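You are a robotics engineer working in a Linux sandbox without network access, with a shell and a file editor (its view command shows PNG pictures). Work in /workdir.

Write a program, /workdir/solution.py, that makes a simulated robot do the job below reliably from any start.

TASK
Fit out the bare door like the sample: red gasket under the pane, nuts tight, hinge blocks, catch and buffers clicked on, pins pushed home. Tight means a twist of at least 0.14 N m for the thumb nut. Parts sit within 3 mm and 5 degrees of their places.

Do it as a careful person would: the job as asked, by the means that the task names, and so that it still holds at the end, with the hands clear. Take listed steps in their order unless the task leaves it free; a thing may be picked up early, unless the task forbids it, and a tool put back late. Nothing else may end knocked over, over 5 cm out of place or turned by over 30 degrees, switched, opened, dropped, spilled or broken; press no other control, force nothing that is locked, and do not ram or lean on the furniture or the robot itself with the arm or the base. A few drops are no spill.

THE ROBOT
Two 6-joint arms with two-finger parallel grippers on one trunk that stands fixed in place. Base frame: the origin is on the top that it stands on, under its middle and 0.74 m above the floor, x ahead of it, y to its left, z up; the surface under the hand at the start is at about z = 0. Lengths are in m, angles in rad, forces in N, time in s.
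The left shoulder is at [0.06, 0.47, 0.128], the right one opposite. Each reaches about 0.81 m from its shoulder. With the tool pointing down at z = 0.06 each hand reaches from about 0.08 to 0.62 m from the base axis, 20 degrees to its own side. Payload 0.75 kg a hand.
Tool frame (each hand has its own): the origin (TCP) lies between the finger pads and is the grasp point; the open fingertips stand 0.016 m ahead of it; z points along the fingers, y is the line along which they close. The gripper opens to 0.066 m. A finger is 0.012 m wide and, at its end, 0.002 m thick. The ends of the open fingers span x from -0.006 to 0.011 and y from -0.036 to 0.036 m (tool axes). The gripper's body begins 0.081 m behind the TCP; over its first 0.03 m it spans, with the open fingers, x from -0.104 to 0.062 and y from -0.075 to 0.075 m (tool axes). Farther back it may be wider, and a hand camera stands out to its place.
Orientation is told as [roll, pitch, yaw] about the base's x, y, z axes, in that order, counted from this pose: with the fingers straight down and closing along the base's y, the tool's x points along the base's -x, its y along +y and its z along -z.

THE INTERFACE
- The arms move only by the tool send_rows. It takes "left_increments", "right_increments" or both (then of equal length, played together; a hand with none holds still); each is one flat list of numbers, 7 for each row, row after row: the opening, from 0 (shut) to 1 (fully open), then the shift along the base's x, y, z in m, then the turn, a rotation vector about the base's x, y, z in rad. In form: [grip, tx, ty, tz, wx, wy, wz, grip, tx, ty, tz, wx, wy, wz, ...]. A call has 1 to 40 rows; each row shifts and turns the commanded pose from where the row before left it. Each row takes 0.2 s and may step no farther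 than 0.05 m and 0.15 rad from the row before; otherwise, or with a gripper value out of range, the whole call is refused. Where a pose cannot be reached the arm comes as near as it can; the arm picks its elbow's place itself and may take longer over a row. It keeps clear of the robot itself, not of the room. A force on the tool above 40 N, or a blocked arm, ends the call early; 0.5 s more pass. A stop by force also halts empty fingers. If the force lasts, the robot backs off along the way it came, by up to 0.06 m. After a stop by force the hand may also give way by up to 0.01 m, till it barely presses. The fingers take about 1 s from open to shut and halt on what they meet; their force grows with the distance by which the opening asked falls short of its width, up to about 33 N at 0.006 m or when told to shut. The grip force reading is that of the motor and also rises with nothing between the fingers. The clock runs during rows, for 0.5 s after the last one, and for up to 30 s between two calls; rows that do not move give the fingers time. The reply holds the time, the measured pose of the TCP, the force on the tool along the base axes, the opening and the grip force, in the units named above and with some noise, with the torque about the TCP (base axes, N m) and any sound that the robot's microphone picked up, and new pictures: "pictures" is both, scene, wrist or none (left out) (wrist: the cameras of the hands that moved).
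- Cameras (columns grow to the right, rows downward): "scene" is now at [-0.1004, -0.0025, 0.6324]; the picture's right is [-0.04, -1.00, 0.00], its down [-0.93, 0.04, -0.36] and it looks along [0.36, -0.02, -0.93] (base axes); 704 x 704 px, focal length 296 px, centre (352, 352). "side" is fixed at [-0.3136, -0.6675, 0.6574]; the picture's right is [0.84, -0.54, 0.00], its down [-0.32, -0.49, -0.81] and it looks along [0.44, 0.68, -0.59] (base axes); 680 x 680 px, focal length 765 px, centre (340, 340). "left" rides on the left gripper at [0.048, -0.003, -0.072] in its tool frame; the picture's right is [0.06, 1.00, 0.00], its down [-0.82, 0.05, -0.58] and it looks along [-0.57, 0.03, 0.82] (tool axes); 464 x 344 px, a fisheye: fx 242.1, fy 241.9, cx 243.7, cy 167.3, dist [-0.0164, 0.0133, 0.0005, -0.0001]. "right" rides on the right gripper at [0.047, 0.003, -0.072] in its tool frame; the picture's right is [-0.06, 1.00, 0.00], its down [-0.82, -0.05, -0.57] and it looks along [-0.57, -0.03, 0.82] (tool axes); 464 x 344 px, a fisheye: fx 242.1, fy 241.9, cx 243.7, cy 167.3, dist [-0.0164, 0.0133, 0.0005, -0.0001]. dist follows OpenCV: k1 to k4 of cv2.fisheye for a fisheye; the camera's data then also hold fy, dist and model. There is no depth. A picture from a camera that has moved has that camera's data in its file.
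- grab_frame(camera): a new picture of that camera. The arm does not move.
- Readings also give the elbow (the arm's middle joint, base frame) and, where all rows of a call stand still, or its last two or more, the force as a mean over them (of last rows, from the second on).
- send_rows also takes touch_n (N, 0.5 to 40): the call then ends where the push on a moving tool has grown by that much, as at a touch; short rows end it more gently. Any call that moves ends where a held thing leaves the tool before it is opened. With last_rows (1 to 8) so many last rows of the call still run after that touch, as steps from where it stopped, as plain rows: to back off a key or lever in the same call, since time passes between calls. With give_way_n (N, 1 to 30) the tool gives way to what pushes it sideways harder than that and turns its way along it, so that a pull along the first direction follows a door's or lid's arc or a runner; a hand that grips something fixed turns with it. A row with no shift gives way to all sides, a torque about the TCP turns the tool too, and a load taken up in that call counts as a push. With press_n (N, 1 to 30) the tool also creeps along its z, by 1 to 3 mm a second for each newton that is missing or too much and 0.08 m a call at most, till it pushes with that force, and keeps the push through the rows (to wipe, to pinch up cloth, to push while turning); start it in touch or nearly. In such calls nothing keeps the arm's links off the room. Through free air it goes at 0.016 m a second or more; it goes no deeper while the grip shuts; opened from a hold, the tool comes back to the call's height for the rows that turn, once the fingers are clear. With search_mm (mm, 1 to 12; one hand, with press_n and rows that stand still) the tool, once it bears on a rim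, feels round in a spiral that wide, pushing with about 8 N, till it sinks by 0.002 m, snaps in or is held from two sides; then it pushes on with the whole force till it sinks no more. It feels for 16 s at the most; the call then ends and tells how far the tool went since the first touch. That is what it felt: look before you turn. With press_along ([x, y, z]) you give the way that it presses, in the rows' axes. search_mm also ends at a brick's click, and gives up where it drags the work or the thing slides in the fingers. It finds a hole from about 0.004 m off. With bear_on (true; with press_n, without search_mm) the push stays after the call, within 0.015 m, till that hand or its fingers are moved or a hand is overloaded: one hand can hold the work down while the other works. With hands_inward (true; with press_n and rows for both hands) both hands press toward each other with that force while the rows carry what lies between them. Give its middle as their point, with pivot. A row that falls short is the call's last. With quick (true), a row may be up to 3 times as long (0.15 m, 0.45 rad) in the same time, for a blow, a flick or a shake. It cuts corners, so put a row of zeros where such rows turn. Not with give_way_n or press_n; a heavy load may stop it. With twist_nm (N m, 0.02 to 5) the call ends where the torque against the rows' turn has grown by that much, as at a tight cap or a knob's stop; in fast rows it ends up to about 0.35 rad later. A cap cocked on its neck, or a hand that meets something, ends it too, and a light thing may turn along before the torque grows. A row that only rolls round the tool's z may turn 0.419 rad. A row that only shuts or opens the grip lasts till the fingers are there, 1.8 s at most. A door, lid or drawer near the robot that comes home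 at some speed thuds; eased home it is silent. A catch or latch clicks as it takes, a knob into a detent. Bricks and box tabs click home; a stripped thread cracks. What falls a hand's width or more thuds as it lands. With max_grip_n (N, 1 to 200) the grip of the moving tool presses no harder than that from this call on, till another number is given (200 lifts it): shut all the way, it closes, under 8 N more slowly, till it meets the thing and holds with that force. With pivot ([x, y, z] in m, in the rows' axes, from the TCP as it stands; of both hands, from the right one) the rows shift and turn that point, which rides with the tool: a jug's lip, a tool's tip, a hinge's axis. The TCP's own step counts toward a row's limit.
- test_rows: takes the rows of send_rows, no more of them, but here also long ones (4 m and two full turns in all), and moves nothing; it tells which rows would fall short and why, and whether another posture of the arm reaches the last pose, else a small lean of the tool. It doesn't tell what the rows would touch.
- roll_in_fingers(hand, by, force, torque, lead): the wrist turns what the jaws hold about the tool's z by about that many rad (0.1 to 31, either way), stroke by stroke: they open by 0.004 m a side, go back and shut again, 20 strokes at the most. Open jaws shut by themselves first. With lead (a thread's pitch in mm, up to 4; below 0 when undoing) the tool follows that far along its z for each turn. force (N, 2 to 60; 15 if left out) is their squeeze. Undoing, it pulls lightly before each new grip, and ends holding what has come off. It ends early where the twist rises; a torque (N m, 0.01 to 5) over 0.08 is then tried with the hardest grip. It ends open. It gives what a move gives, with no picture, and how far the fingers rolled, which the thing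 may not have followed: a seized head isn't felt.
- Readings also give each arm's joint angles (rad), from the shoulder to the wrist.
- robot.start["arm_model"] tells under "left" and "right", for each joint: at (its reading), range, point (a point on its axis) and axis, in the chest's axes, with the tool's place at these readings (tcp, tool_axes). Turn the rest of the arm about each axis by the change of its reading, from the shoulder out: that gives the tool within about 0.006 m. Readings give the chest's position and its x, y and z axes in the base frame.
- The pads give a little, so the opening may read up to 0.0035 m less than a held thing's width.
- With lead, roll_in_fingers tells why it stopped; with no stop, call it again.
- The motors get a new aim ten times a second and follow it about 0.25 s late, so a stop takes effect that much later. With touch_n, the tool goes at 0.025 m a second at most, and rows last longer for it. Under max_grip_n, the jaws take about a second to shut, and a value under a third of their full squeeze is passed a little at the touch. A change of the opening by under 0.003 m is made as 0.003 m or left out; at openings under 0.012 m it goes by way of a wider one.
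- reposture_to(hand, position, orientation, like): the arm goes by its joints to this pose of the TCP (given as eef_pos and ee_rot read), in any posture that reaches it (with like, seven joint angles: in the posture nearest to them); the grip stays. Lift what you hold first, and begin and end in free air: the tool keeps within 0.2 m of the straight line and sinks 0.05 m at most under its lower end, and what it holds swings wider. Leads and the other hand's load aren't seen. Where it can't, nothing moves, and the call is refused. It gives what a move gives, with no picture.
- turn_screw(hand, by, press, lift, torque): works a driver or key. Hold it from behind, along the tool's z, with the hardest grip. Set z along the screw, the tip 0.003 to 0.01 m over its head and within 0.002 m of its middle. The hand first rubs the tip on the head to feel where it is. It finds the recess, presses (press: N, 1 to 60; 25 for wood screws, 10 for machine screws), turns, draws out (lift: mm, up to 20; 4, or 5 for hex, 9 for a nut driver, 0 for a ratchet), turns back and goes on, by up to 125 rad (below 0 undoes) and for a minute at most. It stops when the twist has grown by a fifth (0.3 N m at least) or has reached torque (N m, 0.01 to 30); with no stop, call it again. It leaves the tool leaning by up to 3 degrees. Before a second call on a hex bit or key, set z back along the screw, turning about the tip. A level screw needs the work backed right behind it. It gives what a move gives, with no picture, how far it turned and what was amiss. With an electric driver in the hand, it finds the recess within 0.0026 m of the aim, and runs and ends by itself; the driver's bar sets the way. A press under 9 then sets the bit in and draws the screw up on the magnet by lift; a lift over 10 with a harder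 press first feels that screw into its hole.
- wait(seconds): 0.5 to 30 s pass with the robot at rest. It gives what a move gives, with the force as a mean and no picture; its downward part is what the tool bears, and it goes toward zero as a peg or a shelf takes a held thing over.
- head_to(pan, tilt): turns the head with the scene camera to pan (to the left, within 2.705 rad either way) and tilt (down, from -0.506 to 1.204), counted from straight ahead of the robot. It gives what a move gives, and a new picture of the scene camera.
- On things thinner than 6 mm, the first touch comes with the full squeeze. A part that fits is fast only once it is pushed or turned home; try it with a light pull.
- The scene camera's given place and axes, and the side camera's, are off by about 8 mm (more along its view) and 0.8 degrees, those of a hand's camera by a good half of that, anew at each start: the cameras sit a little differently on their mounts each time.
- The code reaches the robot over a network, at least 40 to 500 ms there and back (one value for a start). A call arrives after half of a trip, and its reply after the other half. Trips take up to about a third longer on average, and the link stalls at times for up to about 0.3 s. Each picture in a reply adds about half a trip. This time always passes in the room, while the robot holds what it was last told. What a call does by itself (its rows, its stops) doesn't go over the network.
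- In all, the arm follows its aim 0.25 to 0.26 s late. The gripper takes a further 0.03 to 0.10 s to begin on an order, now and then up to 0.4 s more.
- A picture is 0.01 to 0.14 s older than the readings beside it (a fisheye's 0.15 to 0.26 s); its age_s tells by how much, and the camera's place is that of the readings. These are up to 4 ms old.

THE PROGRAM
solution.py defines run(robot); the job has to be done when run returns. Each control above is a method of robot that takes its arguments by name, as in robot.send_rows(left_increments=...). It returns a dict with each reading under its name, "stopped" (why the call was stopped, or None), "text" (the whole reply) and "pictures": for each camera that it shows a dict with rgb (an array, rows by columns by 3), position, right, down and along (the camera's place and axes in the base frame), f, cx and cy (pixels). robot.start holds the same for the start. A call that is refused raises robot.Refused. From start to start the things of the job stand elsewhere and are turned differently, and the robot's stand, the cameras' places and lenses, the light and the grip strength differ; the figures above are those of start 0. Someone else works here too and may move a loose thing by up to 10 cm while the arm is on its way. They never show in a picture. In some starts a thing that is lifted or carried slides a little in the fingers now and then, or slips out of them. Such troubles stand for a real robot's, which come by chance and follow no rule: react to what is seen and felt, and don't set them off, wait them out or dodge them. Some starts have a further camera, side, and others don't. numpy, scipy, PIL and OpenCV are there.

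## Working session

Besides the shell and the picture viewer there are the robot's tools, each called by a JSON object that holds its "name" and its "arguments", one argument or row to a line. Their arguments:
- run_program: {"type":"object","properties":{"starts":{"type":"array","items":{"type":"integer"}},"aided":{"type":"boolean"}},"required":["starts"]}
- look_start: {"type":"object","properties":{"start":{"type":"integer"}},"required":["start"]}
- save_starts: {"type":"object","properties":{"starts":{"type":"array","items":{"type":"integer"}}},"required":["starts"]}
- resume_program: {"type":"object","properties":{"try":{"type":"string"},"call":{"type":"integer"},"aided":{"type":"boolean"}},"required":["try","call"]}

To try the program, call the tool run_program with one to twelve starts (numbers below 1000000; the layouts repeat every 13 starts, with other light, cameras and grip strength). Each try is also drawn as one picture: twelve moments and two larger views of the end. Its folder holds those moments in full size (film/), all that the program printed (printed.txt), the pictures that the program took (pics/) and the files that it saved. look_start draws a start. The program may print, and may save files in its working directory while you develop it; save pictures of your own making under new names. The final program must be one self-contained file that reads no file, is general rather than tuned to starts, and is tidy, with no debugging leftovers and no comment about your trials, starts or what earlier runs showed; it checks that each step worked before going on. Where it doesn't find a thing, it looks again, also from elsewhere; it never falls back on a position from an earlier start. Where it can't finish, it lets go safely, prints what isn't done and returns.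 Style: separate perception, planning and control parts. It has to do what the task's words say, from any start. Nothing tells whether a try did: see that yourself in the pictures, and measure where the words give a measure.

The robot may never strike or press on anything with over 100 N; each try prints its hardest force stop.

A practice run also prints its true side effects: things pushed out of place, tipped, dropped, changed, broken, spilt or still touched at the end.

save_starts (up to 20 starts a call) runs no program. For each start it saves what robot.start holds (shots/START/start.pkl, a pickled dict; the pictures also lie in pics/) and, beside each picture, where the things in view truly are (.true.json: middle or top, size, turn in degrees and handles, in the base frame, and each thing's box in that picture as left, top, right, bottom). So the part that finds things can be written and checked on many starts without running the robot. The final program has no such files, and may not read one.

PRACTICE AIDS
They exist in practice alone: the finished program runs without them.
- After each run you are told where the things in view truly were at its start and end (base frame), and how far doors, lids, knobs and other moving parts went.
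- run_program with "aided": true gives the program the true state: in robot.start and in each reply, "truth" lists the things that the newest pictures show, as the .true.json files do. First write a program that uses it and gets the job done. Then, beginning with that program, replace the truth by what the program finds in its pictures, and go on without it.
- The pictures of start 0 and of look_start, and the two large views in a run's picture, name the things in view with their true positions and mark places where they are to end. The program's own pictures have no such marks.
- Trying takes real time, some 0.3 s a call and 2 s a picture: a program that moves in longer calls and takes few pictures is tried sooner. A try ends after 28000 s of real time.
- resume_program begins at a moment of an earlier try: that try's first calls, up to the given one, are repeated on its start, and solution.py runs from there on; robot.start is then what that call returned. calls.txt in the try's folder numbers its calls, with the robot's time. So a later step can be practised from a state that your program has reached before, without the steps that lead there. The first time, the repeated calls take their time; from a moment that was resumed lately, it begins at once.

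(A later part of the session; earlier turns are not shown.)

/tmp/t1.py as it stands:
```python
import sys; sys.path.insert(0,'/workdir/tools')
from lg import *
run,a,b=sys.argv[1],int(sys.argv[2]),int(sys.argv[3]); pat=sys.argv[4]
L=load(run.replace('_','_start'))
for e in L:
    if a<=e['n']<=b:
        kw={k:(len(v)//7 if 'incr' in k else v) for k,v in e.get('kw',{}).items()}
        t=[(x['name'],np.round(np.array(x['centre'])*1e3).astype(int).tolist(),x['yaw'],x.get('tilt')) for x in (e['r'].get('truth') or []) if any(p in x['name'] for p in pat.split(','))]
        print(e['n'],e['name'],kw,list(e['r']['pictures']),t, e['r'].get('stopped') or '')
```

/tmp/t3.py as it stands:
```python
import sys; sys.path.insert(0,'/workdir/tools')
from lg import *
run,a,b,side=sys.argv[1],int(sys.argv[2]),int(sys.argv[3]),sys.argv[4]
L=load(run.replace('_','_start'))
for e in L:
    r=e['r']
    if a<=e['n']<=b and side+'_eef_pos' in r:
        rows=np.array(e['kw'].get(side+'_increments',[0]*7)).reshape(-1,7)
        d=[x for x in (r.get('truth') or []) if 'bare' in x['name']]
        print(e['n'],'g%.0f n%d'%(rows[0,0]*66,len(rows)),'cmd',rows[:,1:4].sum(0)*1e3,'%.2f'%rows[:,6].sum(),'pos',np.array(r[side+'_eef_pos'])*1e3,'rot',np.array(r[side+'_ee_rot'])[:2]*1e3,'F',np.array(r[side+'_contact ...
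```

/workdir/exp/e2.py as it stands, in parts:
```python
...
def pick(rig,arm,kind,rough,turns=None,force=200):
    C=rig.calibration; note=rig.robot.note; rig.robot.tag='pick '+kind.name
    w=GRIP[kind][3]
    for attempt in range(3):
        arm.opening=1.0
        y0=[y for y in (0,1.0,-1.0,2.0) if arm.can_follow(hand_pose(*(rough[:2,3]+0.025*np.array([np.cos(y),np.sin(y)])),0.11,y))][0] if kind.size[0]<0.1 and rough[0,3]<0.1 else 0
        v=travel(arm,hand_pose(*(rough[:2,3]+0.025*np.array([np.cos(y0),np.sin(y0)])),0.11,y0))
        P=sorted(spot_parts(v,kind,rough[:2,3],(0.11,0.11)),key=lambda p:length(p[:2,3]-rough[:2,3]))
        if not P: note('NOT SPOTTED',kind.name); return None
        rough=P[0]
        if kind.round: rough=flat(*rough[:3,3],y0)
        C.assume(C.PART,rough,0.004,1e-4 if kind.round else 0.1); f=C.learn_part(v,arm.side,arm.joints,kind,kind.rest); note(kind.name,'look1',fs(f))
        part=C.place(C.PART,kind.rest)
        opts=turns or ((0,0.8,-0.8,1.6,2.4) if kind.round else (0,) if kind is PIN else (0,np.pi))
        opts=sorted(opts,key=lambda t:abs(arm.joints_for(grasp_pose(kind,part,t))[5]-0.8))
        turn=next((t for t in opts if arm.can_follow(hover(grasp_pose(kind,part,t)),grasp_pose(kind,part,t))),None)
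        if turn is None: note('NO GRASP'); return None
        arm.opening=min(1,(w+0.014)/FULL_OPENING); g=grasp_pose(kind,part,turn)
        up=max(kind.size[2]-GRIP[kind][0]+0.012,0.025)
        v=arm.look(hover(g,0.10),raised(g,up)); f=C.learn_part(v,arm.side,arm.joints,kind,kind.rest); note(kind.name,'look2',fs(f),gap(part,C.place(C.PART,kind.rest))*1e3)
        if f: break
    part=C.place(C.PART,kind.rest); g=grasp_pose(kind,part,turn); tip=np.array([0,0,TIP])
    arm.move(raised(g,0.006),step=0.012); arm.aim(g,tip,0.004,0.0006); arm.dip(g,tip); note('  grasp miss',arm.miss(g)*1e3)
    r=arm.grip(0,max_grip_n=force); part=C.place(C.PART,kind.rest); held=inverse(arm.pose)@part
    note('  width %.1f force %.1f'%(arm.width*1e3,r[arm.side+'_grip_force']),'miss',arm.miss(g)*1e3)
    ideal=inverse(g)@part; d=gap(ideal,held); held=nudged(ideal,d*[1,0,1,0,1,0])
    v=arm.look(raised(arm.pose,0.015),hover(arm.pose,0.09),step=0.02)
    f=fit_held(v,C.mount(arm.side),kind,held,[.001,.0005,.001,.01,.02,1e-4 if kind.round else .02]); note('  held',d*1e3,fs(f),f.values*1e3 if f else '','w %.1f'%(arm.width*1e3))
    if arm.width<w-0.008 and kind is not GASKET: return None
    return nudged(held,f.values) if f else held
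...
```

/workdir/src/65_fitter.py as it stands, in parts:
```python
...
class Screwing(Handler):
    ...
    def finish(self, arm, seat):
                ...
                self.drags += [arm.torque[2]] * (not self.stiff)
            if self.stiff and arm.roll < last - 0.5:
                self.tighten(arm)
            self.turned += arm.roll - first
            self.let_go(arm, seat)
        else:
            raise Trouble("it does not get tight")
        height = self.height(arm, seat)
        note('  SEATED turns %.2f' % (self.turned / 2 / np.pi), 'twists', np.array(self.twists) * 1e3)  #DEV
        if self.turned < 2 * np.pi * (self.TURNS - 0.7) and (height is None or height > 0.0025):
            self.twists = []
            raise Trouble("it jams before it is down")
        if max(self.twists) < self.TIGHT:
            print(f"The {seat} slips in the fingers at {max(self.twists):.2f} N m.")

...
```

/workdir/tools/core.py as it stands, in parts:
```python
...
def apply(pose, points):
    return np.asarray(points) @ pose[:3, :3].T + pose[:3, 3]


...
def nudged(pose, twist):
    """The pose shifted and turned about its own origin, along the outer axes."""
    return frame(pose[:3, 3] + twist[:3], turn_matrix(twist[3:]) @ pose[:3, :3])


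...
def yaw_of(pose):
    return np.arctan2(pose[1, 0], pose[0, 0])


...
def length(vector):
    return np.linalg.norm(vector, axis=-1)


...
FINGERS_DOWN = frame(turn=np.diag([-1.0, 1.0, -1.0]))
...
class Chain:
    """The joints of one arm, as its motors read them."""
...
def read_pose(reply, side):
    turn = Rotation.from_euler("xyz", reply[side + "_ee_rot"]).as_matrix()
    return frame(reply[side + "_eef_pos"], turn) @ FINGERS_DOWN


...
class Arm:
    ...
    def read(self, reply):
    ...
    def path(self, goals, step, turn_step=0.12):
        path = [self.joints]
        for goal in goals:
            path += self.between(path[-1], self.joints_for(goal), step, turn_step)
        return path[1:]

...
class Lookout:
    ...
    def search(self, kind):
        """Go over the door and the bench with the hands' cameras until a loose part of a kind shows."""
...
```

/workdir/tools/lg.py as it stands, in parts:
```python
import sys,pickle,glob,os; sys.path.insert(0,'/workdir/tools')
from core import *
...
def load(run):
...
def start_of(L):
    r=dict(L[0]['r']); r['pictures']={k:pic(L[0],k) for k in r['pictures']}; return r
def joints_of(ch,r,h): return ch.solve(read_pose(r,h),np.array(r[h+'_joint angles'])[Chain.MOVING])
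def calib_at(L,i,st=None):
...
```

```bash
cd /workdir && awk '/TAKE.*pin/{f=1} f' runs/012_start26/notes.txt | cut -c1-190 | grep -v "lower\|door ok\|dip\|grasp turn" | head -70
```

```text
[801 1269s] TAKE right hinge pin [ 317.3 -269.8   14.0]
[803 1274s]   locate hinge pin wood sur 1 share 0.97 0/1 11/11 1/4 16/17 5/5 3/3 17/17 52/52 1/1 8/8 6/6 53/53 [   0.3    0.0    0.0    0.0    0.0  118.1]
[806 1284s]   locate hinge pin wood sur 6 share 0.86 14/19 0/3 0/1 0/3 6/16 4/4 6/6 4/4 49/49 0/2 12/12 2/2 49/49 [ 1.3 -1.0 -0.0  0.0  0.0  0.8]
[812 1291s]   gripped w 4.5 miss [  1.0  -1.1  -2.2  -9.9   2.5 -10.2] F [ 1.9  1.9  0.0]
[813 1292s]   held | sur 1 share 0.98 [ -0.5   0.0  -0.5  -0.0 -11.8   2.6] | sur 0 share 0.99 [  0.5  -0.0   0.3   0.0 -76.4  -2.7] w 4.5
[813 1292s] PLACE right hinge pin at (-8, 0) mm on the door
[815 1297s]   held | sur 1 share 0.92 [ 0.3  0.1 -0.0 -0.2  0.9 -1.3] | sur 1 share 0.91 [  1.1  -0.0   0.5   0.1 -35.5  -3.1] w 4.5
[816 1299s]   held | sur 0 share 0.92 [-0.0 -0.0  0.0  0.2 -0.6 -0.1] | sur 1 share 0.91 [  0.8  -0.0  -1.4   0.2 -73.8  -3.1] w 4.5
[823 1311s] TAKE left hinge pin [202.8 -30.4  12.0]
[825 1317s]   locate hinge pin green sur 1 share 1.00 19/19 2/2 2/2 3/3 18/18 3/3 8/8 3/3 50/50 1/1 15/15 50/50 [ 1.3  1.0 -0.0 -0.0 -0.0 12.3]
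[827 1318s]   locate hinge pin green sur 1 share 1.00 19/19 3/3 3/3 19/19 3/3 8/8 3/3 50/50 1/1 14/14 1/1 50/50 [ 0.3  0.3 -0.0  0.0  0.0  2.1]
[830 1322s]   gripped w 4.8 miss [-0.5  0.2  0.4  4.6  2.1  2.7] F [ 0.8 -0.9  5.4]
[831 1324s]   held | sur 2 share 1.00 [ -0.4  -0.2  -1.1   0.0 -15.3   2.8] | sur 1 share 0.99 [   1.1   -0.1    0.2    0.0 -125.4    3.2] w 4.8
[832 1324s] PLACE left hinge pin at (-80, 52) mm on the door
[834 1326s]   held | NONE  | NONE  w 4.8
[835 1328s]   held | NONE  | NONE  w 4.8
[841 1340s]   helper miss [ -1.2  -1.5  -1.2 -16.2   1.8  -0.9] F [-3.1 -6.4 13.1]
[842 1342s]   helper miss [ -2.4  -4.5  -1.3 -47.3  14.4  -6.0] F [ -7.2 -14.1  28.0]
[843 1344s]   held | NONE  | NONE  w 4.8
[846 1347s]   pin before [ 0.0  0.0] [ 0.4  2.0 -0.1 12.0  2.0 -0.8] F [ 0.3 -1.4  1.1]
[847 1348s]   pin touch [  0.6  -1.9   0.6 -10.0   9.1   6.6] F [ 0.9 -2.0 -1.6]
[848 1351s]   shove 8 gone 7.4 [ 1.1  7.3 -3.3] F [  7.3 -15.3  -1.1] helper [ -5.7 -10.5  24.0]
[849 1354s]   shove 13 gone 11.2 [-0.3 11.3 -2.6] F [  6.4 -19.0  -1.1] helper [-5.3 -9.2 24.8]
[850 1356s]   shove 15 gone 22.0 [ 0.4 22.1 -1.1] F [  6.5 -20.2   0.4] helper [-4.8 -8.5 24.7]
[852 1360s]   held | NONE  | NONE  w 4.8
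[852 1360s]   pin short [-17.2   1.1  -2.7]
[857 1367s]   behind [ 0.7 -0.3  1.7 -3.4 -6.4 -6.3] F [ 0.2  2.0  1.0]
[858 1369s]   shove 12 gone 24.3 [-0.8 24.5 -5.7] F [  6.4 -20.3  -3.8] helper [-4.2 -7.4 23.9]
[859 1372s]   shove 15 gone 26.0 [-3.1 26.5 -5.2] F [  6.7 -22.7  -3.4] helper [-2.8 -3.6 23.7]
[863 1380s]   SEATED shortfall 0.1
[866 1393s] TAKE right hinge pin [ 317.3 -269.8   14.0]
[868 1401s]   locate hinge pin wood sur 0 share 0.98 18/18 1/1 3/3 1/4 17/17 2/2 9/9 4/4 51/51 15/15 1/1 51/51 [  0.2  -0.6  -0.0   0.0   0.0 -63.4]
[870 1405s]   locate hinge pin wood sur 3 share 0.87 11/18 0/4 0/1 0/3 13/19 4/4 6/6 4/4 49/49 0/1 13/13 1/2 49/49 [  0.3   0.6  -0.0   0.0   0.0 -10.2]
[873 1408s]   gripped w 4.5 miss [ 0.4 -0.8  0.3 -6.2  0.8 -5.8] F [-0.6 -0.2  5.1]
[874 1410s]   held | sur 4 share 1.01 [ -1.2  -0.1  -1.2  -0.0 -20.0  10.1] | sur 0 share 1.00 [ -0.2  -0.1  -0.6   0.0 -86.1   4.0] w 4.5
[875 1410s] PLACE right hinge pin at (80, 52) mm on the door
[877 1414s]   held | NONE  | NONE  w 4.5
[878 1416s]   held | NONE  | NONE  w 4.5
[883 1426s]   helper miss [-0.7  1.2 -1.3  5.4 -1.2 -5.7] F [-0.2  2.5  8.5]
[884 1428s]   helper miss [-1.6  2.7 -1.1 36.0  4.7 -3.2] F [-4.5 10.8 26.2]
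[885 1430s]   held | NONE  | NONE  w 4.5
[888 1433s]   pin before [ 0.0  0.0] [ -0.6  -2.6   0.2 -12.6   2.2   1.2] F [ 0.3 -0.9  0.7]
[889 1434s]   pin touch [ 0.3  0.6  0.3  4.3 -0.5  3.1] F [ 1.9  6.5 -3.9]
[890 1437s]   shove 8 gone 12.2 [ -0.7 -12.2  -3.1] F [ 3.8 11.8 -1.1] helper [-4.4 10.0 26.6]
[891 1440s]   shove 13 gone 20.5 [ -2.4 -20.4  -2.3] F [ 6.4 18.5 -3.4] helper [-4.1  7.3 23.0]
[893 1443s]   held | NONE  | NONE  w 4.8
[893 1443s]   pin short [-17.0   0.4  -2.9]
[898 1451s]   behind [-0.2  1.8  2.6  9.4 -2.9  2.7] F [-1.4 -2.6  0.9]
[899 1454s]   shove 12 gone 22.3 [ -3.4 -22.1  -3.2] F [ 6.5 17.6 -4.2] helper [-3.6  6.0 23.4]
[900 1456s]   shove 15 gone 24.0 [ -5.4 -23.6  -3.2] F [ 5.2 19.8 -5.6] helper [-4.5  3.2 22.8]
[904 1465s]   SEATED shortfall 0.0
[909 1478s] END
```

```bash
cd /workdir && cat > tools/nuts.py <<'E'
from lg import *
import re
for run in sys.argv[1:]:
    run=run.replace('_','_start'); L=load(run); by={e['n']:e for e in L}
    N=open(f'runs/{run}/notes.txt').read().split('\n')
    def nut(n,side):
        p=np.array(by[n]['r'][side+'_eef_pos'])
        for k in range(n,n-4,-1):
            t=by[k]['r'].get('truth') or []
            ns=[x for x in t if 'nut' in x['name'] and length((np.array(x['centre'])-p)[:2])<0.025]; d=[x for x in t if 'bare' in x['name']]
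            if ns and d: return ns[0]['yaw']-d[0]['yaw']
        return np.nan
    y0=None; side='right'
    for l in N:
        m=re.match(r'\[(\d+) ',l)
        if not m: continue
        n=int(m.group(1))
        if ' PLACE ' in l: side=l.split()[3]
        if 'right_eef_pos' not in by.get(n,{'r':{}})['r']: continue
        over=lambda: (y0-nut(n,side)+180)%360-180
        if ' rests ' in l and 'w 1' in l: y0=nut(n,side); print('\n',run,n,side,'grip %.0f'%by[n]['r'][side+'_grip_force'],end=' ')
        if ' stopped [' in l: print('| stop %.0f'%over(),end=' ')
        if ' felt [' in l: print('-> %.0f (%s)'%(over(),l.split('twist ')[1][:5]),end=' ')
        if 'SEATED turns' in l: print('END %.0f'%over(),end='')
print()
E
./py tools/nuts.py 012_27 012_26; awk -F'[][ ]' '$2>=630 && $2<=750' runs/012_start27/notes.txt | grep -v "door ok" | cut -c1-150 | tail -50
```

```text
 012_start27 145 right grip 23 | stop 15 -> 23 (0.177) -> 26 (0.163) -> 29 (0.157) END 29
 012_start27 290 right grip 22 | stop 14 -> 22 (0.150) -> 25 (0.153) -> 28 (0.173) END 28
 012_start27 498 left grip 22 | stop 16 -> 18 (0.113) -> 22 (0.163) -> 25 (0.147) END 25
 012_start27 680 left grip 23 | stop 10 -> 20 (0.120) -> 23 (0.137) -> 26 (0.160) END 26
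 012_start26 142 right grip 33 | stop 19 -> 27 (0.183) -> 28 (0.203) END 28
 012_start26 257 right grip 33 | stop 15 -> 27 (0.163) -> 27 (0.213) END 27
 012_start26 365 right grip 32 | stop 22 -> 25 (0.200) END 25
 012_start26 453 right grip 33 | stop 16 -> 28 (0.203) END 28
[648 1122s]   lower [-0.0  0.2  7.5] F [ 0.9  8.1 -1.7]
[649 1123s]   lower [-0.7 -0.5  2.5] F [ 0.3  1.3  1.6]
[650 1124s]   lower [-0.6 -0.5  0.1] F [-0.2 -0.2  5.2]
[651 1125s]   lower [-0.6 -0.6  0.0] F [-0.4 -0.6  8.2]
[654 1137s] TAKE left thumb nut [ 182.3   39.9   12.0]
[656 1143s]   locate thumb nut green sur 0 share 0.74 8/8 0/9 0/3 2/2 9/9 8/8 8/8 [-0.6  0.0 -0.0  0.0  0.0 -0.0]
[657 1143s]   grasp turn 30 lean 0.0 crowd 0.12 1
[658 1148s]   locate thumb nut green sur 0 share 1.00 8/8 5/5 7/7 8/8 8/8 8/8 [ 1.1 -0.5 -0.0  0.0  0.0  0.0]
[663 1154s]   gripped w 18.9 miss [ 0.8 -0.4 -0.9 -0.4  1.5 -2.0] F [ 0.6 -5.0  0.7]
[664 1156s]   held | NONE  | NONE  w 18.9
[665 1156s] PLACE left thumb nut at (-36, -31) mm on the door
[667 1159s]   held | sur 1 share 0.86 [ 0.1  0.1  0.1 -0.6  0.3  0.0] | sur 0 share 0.86 [ 1.0  0.1 -0.8 -0.4 -0.1  0.0] w 18.9
[668 1161s]   held | sur 0 share 0.45 [ 0.0 -0.0  0.0 -0.0 -0.0  0.0] | sur 0 share 0.45 [ 0.8  0.0 -1.1 -0.0 -0.1  0.0] w 18.9
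[670 1161s]   stroke -2.85 2.85
[672 1166s]   axis error [11.9 -0.7  0.5] sway [  -1.6    7.7   -7.3   21.8   16.3 2568.9]
[673 1168s]   held | NONE  | NONE  w 18.9
[677 1173s]     dip 4.0: 1.06 [-0.1  0.2  2.4] F [-1.5  1.1  4.3]
[678 1174s]     dip 4.0: 1.04 [ 0.1 -0.5 -1.7] F [-1.7 -0.7  2.6]
[678 1174s]   enter [ 0.0  0.0] at [-0.5 -0.1  6.8] tilt [ 3.4 -3.2 -2.3] F [-1.7 -0.7  2.6]
[680 1177s]    rests [-0.3 -0.4  9.6] lean [-5.8  0.3] roll -2.81 F [-2.0  0.9  6.8] Tz 0.000 w 18.9
[681 1186s]    turned [-0.5 -0.5  8.9] lean [-6.6  2.9] roll 2.84 F [-0.7  0.1  6.5] Tz 0.110 w 18.9
[684 1193s]     centre [ -1.2  -1.0   0.9 -12.9  -2.6  -0.0]
[685 1194s]     centre [ -0.2  -1.4   0.8 -14.9  -5.7  -2.0]
[686 1196s]     centre [  1.0   0.8   0.9  -2.5 -13.5   2.7]
[687 1197s]     centre [ 0.5  0.5  0.9 -3.6 -9.5  2.7]
[688 1198s]    regripped [-0.9 -0.5  5.5] lean [-7.8 12.7] roll -2.84 F [ 0.2  1.0  0.1] Tz -0.040 w 18.9
[689 1209s]    turned [-3.6 -3.4  4.9] lean [-14.4  23.1] roll 2.84 F [-1.4  2.7  5.1] Tz 0.100 w 18.9
[693 1217s]     centre [-1.1  1.4 -8.3  4.5  1.4 -0.0]
[694 1219s]     centre [  1.3   0.6   2.9 -14.2 -14.7  -0.4]
[695 1220s]     centre [-0.4  0.1 -2.3 -9.3 -6.9 -2.0]
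[696 1222s]    regripped [-0.2 -0.2  9.1] lean [-8.0 10.3] roll -2.84 F [-0.8 -2.5  0.9] Tz -0.050 w 18.9
[697 1231s]    turned [-2.4  0.1  8.7] lean [-4.0 15.2] roll 2.82 F [ 0.4 -1.1  1.0] Tz 0.130 w 18.9
[700 1238s]     centre [  0.8   1.3  -2.7 -10.2  -3.6  -0.0]
[701 1239s]     centre [  0.6   0.0   2.3 -22.3  -5.7  -4.1]
[702 1240s]    regripped [-0.3 -0.3  3.8] lean [-3.8 25.2] roll -2.84 F [-0.5  3.4  0.9] Tz 0.020 w 18.9
[703 1251s]    turned [-0.2 -0.2  3.6] lean [-7.3 25.8] roll 2.84 F [-1.2 -0.9  0.1] Tz 0.080 w 18.6
[707 1259s]     centre [ -0.4   0.9  -7.9 -10.4   2.0   0.0]
[708 1261s]     centre [  0.4  -0.3   2.4 -29.4  -5.1  -4.4]
[709 1262s]    regripped [-0.7 -0.9  3.9] lean [-6.4 34.4] roll -2.85 F [-0.5  2.9 -0.8] Tz -0.080 w 18.6
[710 1274s]    turned [-0.9 -2.1  3.1] lean [-13.9  38.5] roll 2.84 F [-0.7  0.8  4.2] Tz 0.130 w 18.6
[717 1286s]     centre [  0.3  -1.2 -14.5  15.0  10.7  -0.7]
[718 1288s]     centre [-0.1 -0.8  0.5 -4.0  4.0 -1.3]
[719 1289s]    regripped [-0.8 -0.6  5.5] lean [ 1.0  6.0] roll -2.84 F [-0.2  0.9  3.4] Tz -0.050 w 18.6
[720 1300s]    turned [-1.0 -1.7  4.9] lean [-1.5  7.9] roll 2.83 F [-0.9 -0.4  5.3] Tz 0.090 w 18.6
[724 1308s]     centre [ 0.2 -0.1 -7.1  7.6  6.6 -0.0]
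[725 1310s]     centre [ 0.2  0.4  1.4  0.6  2.8 -0.5]
[726 1311s]    regripped [-0.5 -0.6  4.5] lean [ 3.6  6.5] roll -2.85 F [-1.0  2.6  2.7] Tz -0.050 w 18.9
[727 1319s]   > send_rows STOP:stopped in row 21 (left hand): the torque grew by the amount asked; the commanded pose is now the measured one stopped 
[727 1319s]    stopped [ 0.9 -0.4  4.2] lean [ 2.9  2.4] roll 1.00 F [-0.7  0.5 -1.4] Tz -0.130 w 18.6
[744 1340s]    felt [ 2  8  5 18 10  8 10  8  3 11 -1 -2  2  4 11  8 16] twist 0.120 drag 0.100 w 18.6
```

```bash
cd /workdir && awk -F'[][ ]' '($2>=336 && $2<=348) || ($2>=432 && $2<=443) || ($2>=600 && $2<=700)' runs/012_start26/notes.txt | grep -v "door ok\|held\|dip" | cut -c1-200 | head -50; ./py /tmp/t1.py 012_26 228 909 nut | awk 'NR%110==1' | cut -c1-260;  ./py /tmp/t3.py 012_26 436 440 right
```

```text
[336 596s]   nut height sur 1 share 0.57 6/6 5/9 0/8 0/8 8/8 8/8 [-0.1 -0.1 -2.1  0.2 -0.4 -0.0]
[336 596s]   SEATED turns 6.15 twists [ 163.3  213.3]
[336 596s] TAKE right thumb nut [  -9.6 -262.1    0.0]
[338 600s]   locate thumb nut mat NONE [ 0.0  0.0  0.0  0.0  0.0  0.0]
[340 602s] TROUBLE the thumb nut is not where it was seen
[343 612s] TAKE right thumb nut [   8.0 -194.2    0.0]
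[345 620s]   locate thumb nut mat sur 0 share 1.00 4/4 3/3 9/9 8/8 8/8 8/8 9/9 [ 0.7  0.1  0.0  0.0  0.0  0.0]
[346 620s]   grasp turn 330 lean 0.0 crowd 0.00 1
[347 622s]   locate thumb nut mat sur 0 share 1.00 6/6 8/8 8/8 8/8 8/8 8/8 [-0.2  0.0  0.0  0.0  0.0 -0.0]
[432 781s]   locate thumb nut mat sur 0 share 1.00 5/5 7/7 6/6 10/10 8/8 8/8 [ 0.0 -0.2  0.0  0.0  0.0  0.0]
[435 784s]   gripped w 18.8 miss [ -0.2   1.0   0.2   2.7  -0.3 -10.3] F [-0.2  0.3  5.7]
[437 786s] PLACE right thumb nut at (-36, -31) mm on the door
[439 788s]   > send_rows  right hand out of reach, approached as far as the arm can: row 4 (row 4: the arm would meet the robot's body; short by 0.012 m and 0.035 rad)
[439 788s] TROUBLE the right hand falls short
[441 789s] PLACE right thumb nut at (-36, -31) mm on the door
[600 1061s]   lower [ 0.6  0.9  5.1] F [-0.8  0.1  3.2]
[601 1062s]   lower [ 0.8  0.6 -1.0] F [ 0.6  0.0  3.6]
[603 1065s] TAKE right catch [197.7 -68.6  12.0]
[631 1065s] REFUSED test_rows increments must be a list of 7 to 280 entries
[657 1065s] TROUBLE the catch is not where it was seen
[661 1086s]   locate catch green sur 0 share 1.00 76/76 20/20 76/76 20/20 [-0.1  0.2  0.0  0.0  0.0  0.1]
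[661 1086s] TAKE right catch [197.2 -68.3  12.0]
[663 1089s]   locate catch green sur 0 share 0.81 17/51 44/45 51/51 19/20 25/25 [ 0.5  0.1  0.0  0.0  0.0 -1.2]
[664 1089s]   grasp turn 180 lean 0.0 crowd 0.31 1
[665 1091s]   locate catch green sur 0 share 0.70 6/51 15/25 20/20 51/51 20/20 23/25 [-0.2  0.1  0.0  0.0  0.0 -6.9]
[669 1096s]   gripped w 34.7 miss [ 0.6  1.1 -0.0 -4.4 -6.6  4.2] F [ 1.6  3.4 -0.3]
[671 1098s] PLACE right catch at (0, -57) mm on the door
[677 1105s]   enter [ 0.0  0.0] at [ 0.7 -0.2  1.8] tilt [-1.9  1.1 -0.3] F [ 1.1 -0.9  5.0]
[678 1107s]   > send_rows  heard: snap
[678 1107s]   press 15 z 26.3 F [ 0.9 -2.6 14.6]
[679 1110s]   relaxed [ 0.9 -0.7  0.6] F [ 0.0 -2.0  1.3]
[681 1113s] TAKE right buffer [  97.3 -273.3    0.0]
[683 1117s]   locate buffer mat sur 0 share 1.00 8/8 8/8 8/8 28/28 8/8 8/8 8/8 28/28 [ 0.6 -0.2  0.0  0.0  0.0  0.0]
[684 1117s]   grasp turn 240 lean 0.0 crowd 0.00 1
[685 1120s]   locate buffer mat sur 0 share 1.00 8/8 8/8 8/8 28/28 6/6 11/11 12/12 28/28 [ 0.6 -0.3  0.0  0.0  0.0  0.0]
[688 1124s]   gripped w 12.3 miss [ 1.7 -0.3  0.5  2.5 -4.0 -9.8] F [ 0.6 -0.6  3.5]
[690 1125s] PLACE right buffer at (104, 0) mm on the door
[696 1136s]   enter [ 0.0  0.0] at [ 0.4  0.3  3.8] tilt [ 4.1 -1.8  0.9] F [-2.2 -0.8  1.9]
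[697 1138s]   > send_rows  heard: snap
[697 1138s]   press 15 z 25.3 F [-2.6 -3.6 15.8]
[698 1140s]   relaxed [ 0.2  0.1 -1.0] F [-1.5 -0.8  1.6]
[700 1144s] TAKE right buffer [  -4.5 -335.0    0.0]
228 send_rows {'right_increments': 1} [] [('thumb nut', [-11, -111, 7], -58.0, 0), ('thumb nut', [54, -254, 7], -83.0, 0), ('thumb nut', [232, -71, 27], -20.0, 0), ('thumb nut', [-4, -260, 7], -123.0, 0)] 
338 send_rows {'right_increments': 12, 'pictures': 'wrist'} ['right'] [('thumb nut', [-11, -111, 7], -58.0, 0), ('thumb nut', [170, -64, 27], -111.0, 0), ('thumb nut', [231, -72, 27], -20.0, 0), ('thumb nut', [13, -192, 7], -129.0, 0)] 
448 send_rows {'right_increments': 8} [] [('thumb nut', [177, 4, 44], 155.0, 1), ('thumb nut', [169, -66, 27], -112.0, 0), ('thumb nut', [230, -74, 27], -20.0, 0), ('thumb nut', [240, -3, 27], -30.0, 0)] 
558 send_rows {'right_increments': 4, 'pictures': 'wrist'} ['right'] [('thumb nut', [176, 3, 27], 130.0, 0), ('thumb nut', [168, -68, 27], -110.0, 0), ('thumb nut', [229, -76, 27], -19.0, 0), ('thumb nut', [238, -5, 27], -29.0, 0)] 
669 send_rows {'right_increments': 1} [] [('thumb nut', [176, 3, 27], 130.0, 0), ('thumb nut', [167, -69, 27], -111.0, 0), ('thumb nut', [229, -76, 27], -19.0, 0), ('thumb nut', [238, -5, 27], -29.0, 0)] 
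779 send_rows {'right_increments': 8, 'press_n': 15, 'press_along': [-0.0, -0.0, -1.0]} [] [('thumb nut', [176, 2, 27], 130.0, 0), ('thumb nut', [167, -69, 27], -111.0, 0), ('thumb nut', [229, -77, 27], -19.0, 0), ('thumb nut', [238, -5, 27], -29.0, 0)] 
889 send_rows {'right_increments': 5} [] [('thumb nut', [172, 5, 27], 132.0, 0), ('thumb nut', [166, -67, 27], -108.0, 0), ('thumb nut', [228, -72, 27], -17.0, 0), ('thumb nut', [234, -1, 27], -27.0, 0)] 
436 g0 n6 cmd [-0.7  5.3 76.8] -0.01 pos [ -13.1 -107.4   83.3] rot [  9.0 -21.0] F [-0.8 -0.7 -3.1] Tz 0.03 w 18.8 (array([204.0, -34.0]), -98.0) 
439 g0 n17 cmd [192.2 114.1  -8.9] -0.62 pos [ 14.5 -89.6  83.3] rot [  7.0 -19.0] F [ 0.5 -4.6 -0.9] Tz 0.03 w 18.8 (array([204.0, -34.0]), -98.0) 
440 g0 n4 cmd [-0.5  0.3 23.6] 0.00 pos [ 15.0 -89.4  98.1] rot [ 10.0 -18.0] F [-0.4  1.1 -3.0] Tz 0.02 w 18.8 (array([204.0, -34.0]), -98.0) 
```

```bash
cd /workdir && cat > /tmp/t4.py <<'E'
import sys; sys.path.insert(0,'/workdir/tools')
from lg import *
import re
run,a,b,side=sys.argv[1],int(sys.argv[2]),int(sys.argv[3]),sys.argv[4]
L=load(run.replace('_','_start')); st=start_of(L); ch=Chain(st,side)
cur=None
for e in L:
    r=e['r']
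    if side+'_eef_pos' in r:
        cur=read_pose(r,side)
        if a-3<=e['n']<=b: print(e['n'],'at',cur[:3,3]*1e3,'lean %.2f'%np.arccos(-cur[2,2]),'yaw %4.0f'%np.degrees(yaw_of(cur@FINGERS_DOWN)),np.array(r[side+'_joint angles'])*10)
    if e['name']=='test_rows' and a<=e['n']<=b:
        p=cur.copy(); ps=[]
        for row in np.array(e['kw'][side+'_increments']).reshape(-1,7): p=nudged(p,row[1:]); ps.append(p)
        g=ps[-min(5,len(ps))]; w=apply(g,(0,0,-0.2))[:2]-ch.shoulder[:2]
        m=re.search(r'short: row ([\d, ]+)\(row \d+: ([^;]*);.*?short by ([\d.]+) m and ([\d.]+)',r['text'])
        print(e['n'],'n',len(ps),g[:3,3]*1e3,'lean %.2f'%np.arccos(-g[2,2]),'yaw %4.0f'%np.degrees(yaw_of(g@FINGERS_DOWN)),'wrist r %.0f'%(length(w)*1e3), m.groups() if m else 'OK')
E
./py /tmp/t4.py 012_26 603 660 right | cut -c1-170 | awk 'NR<12 || NR>50'; awk -F'[][ ]' '($2>=575 && $2<=600)' runs/012_start26/notes.txt | grep -v "door ok\|held\|dip" | cut -c1-200
```

```text
600 at [184.5 -61.9  39.6] lean 0.53 yaw  173 [ 15.1   4.0   0.0  17.8  -6.2  10.8 -11.8]
601 at [184.1 -62.1  33.5] lean 0.53 yaw  173 [ 15.1   4.1   0.0  17.8  -6.2  10.6 -11.7]
602 at [184.0 -62.4  32.9] lean 0.54 yaw  173 [ 15.2   4.1   0.0  17.9  -6.3  10.6 -11.7]
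603 at [155.1 -57.6  83.7] lean 0.54 yaw  173 [ 15.9   3.4   0.0  17.1  -5.7  12.2 -12.0]
604 n 8 [194.6 -64.7  31.5] lean 0.02 yaw  173 wrist r 424 ('1 ', "the arm would meet the robot's body", '0.008', '0.0')
605 n 13 [194.6 -64.7  31.5] lean 0.02 yaw  173 wrist r 424 ('1 ', "the arm would meet the robot's body", '0.02', '0.0')
606 n 13 [200.6 -65.5  31.5] lean 0.02 yaw   -7 wrist r 426 ('1, 2, 3, 4, 5, 6, 7, 8, 9, 10, 11, 12, 13 ', "the arm would meet the robot's body", '0.008', '0.0')
607 n 17 [200.6 -65.5  31.5] lean 0.02 yaw   -7 wrist r 426 ('1 ', "the arm would meet the robot's body", '0.02', '0.0')
608 n 10 [198.0 -62.1  31.5] lean 0.02 yaw   83 wrist r 428 ('1, 2, 3, 4, 5, 6, 7, 8, 9, 10 ', "the arm would meet the robot's body", '0.008', '0.0')
609 n 15 [198.0 -62.1  31.5] lean 0.02 yaw   83 wrist r 428 ('1 ', "the arm would meet the robot's body", '0.02', '0.0')
610 n 7 [188.7 -63.1  32.0] lean 0.31 yaw  173 wrist r 417 ('1 ', "the arm would meet the robot's body", '0.008', '0.0')
651 n 17 [198.2 -64.6 157.5] lean 0.02 yaw    0 wrist r 426 ('1 ', "the arm would meet the robot's body", '0.02', '0.0')
652 n 13 [198.2 -64.6 157.5] lean 0.02 yaw  -30 wrist r 426 ('1, 2, 3, 4, 5, 6, 7, 8, 9, 10, 11, 12, 13 ', "the arm would meet the robot's body", '0.065', '0.0')
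653 n 18 [198.2 -64.6 157.5] lean 0.02 yaw  -30 wrist r 426 ('1 ', "the arm would meet the robot's body", '0.02', '0.0')
654 n 14 [198.2 -64.6 157.5] lean 0.02 yaw  -60 wrist r 426 ('1, 2, 3, 4, 5, 6, 7, 8, 9, 10, 11, 12, 13, 14 ', "the arm would meet the robot's body", '0.065', '0.0')
655 n 19 [198.2 -64.6 157.5] lean 0.02 yaw  -60 wrist r 426 ('1 ', "the arm would meet the robot's body", '0.02', '0.0')
656 n 15 [198.2 -64.6 157.5] lean 0.02 yaw  -90 wrist r 426 ('1, 2, 3, 4, 5, 6, 7, 8, 9, 10, 11, 12, 13, 14, 15 ', "the arm would meet the robot's body", '0.065', '0.0')
657 n 20 [198.2 -64.6 157.5] lean 0.02 yaw  -90 wrist r 426 ('1 ', "the arm would meet the robot's body", '0.02', '0.0')
658 at [ 303.4 -624.0  198.5] lean 0.03 yaw  -28 [-5.5 -2.4  0.0 19.3 -0.2 14.4 -0.6]
660 n 11 [ 192.9 -103.1  157.8] lean 0.02 yaw   60 wrist r 387 OK
[581 1039s]   locate catch mat sur 0 share 0.99 51/51 45/45 51/51 24/25 20/20 [  0.2   0.3   0.0   0.0   0.0  41.6]
[588 1039s]   grasp turn 180 lean 0.6 crowd 0.00 1
[589 1042s]   locate catch mat sur 1 share 1.00 51/51 20/20 25/25 76/76 20/20 [-0.1 -0.4  0.0  0.0  0.0 -5.3]
[593 1047s]   gripped w 34.7 miss [ -0.0  -1.0  -1.4 -21.7   9.2   2.0] F [ 1.4  1.6 -0.2]
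[594 1049s] PLACE right catch at (30, 0) mm on the door
[598 1058s]   lower [  1.1   0.5  17.0] F [ 0.0 -2.4  0.9]
[599 1060s]   lower [-3.4 -1.2 13.0] F [ 0.5 -0.9  2.0]
[600 1061s]   lower [ 0.6  0.9  5.1] F [-0.8  0.1  3.2]
```

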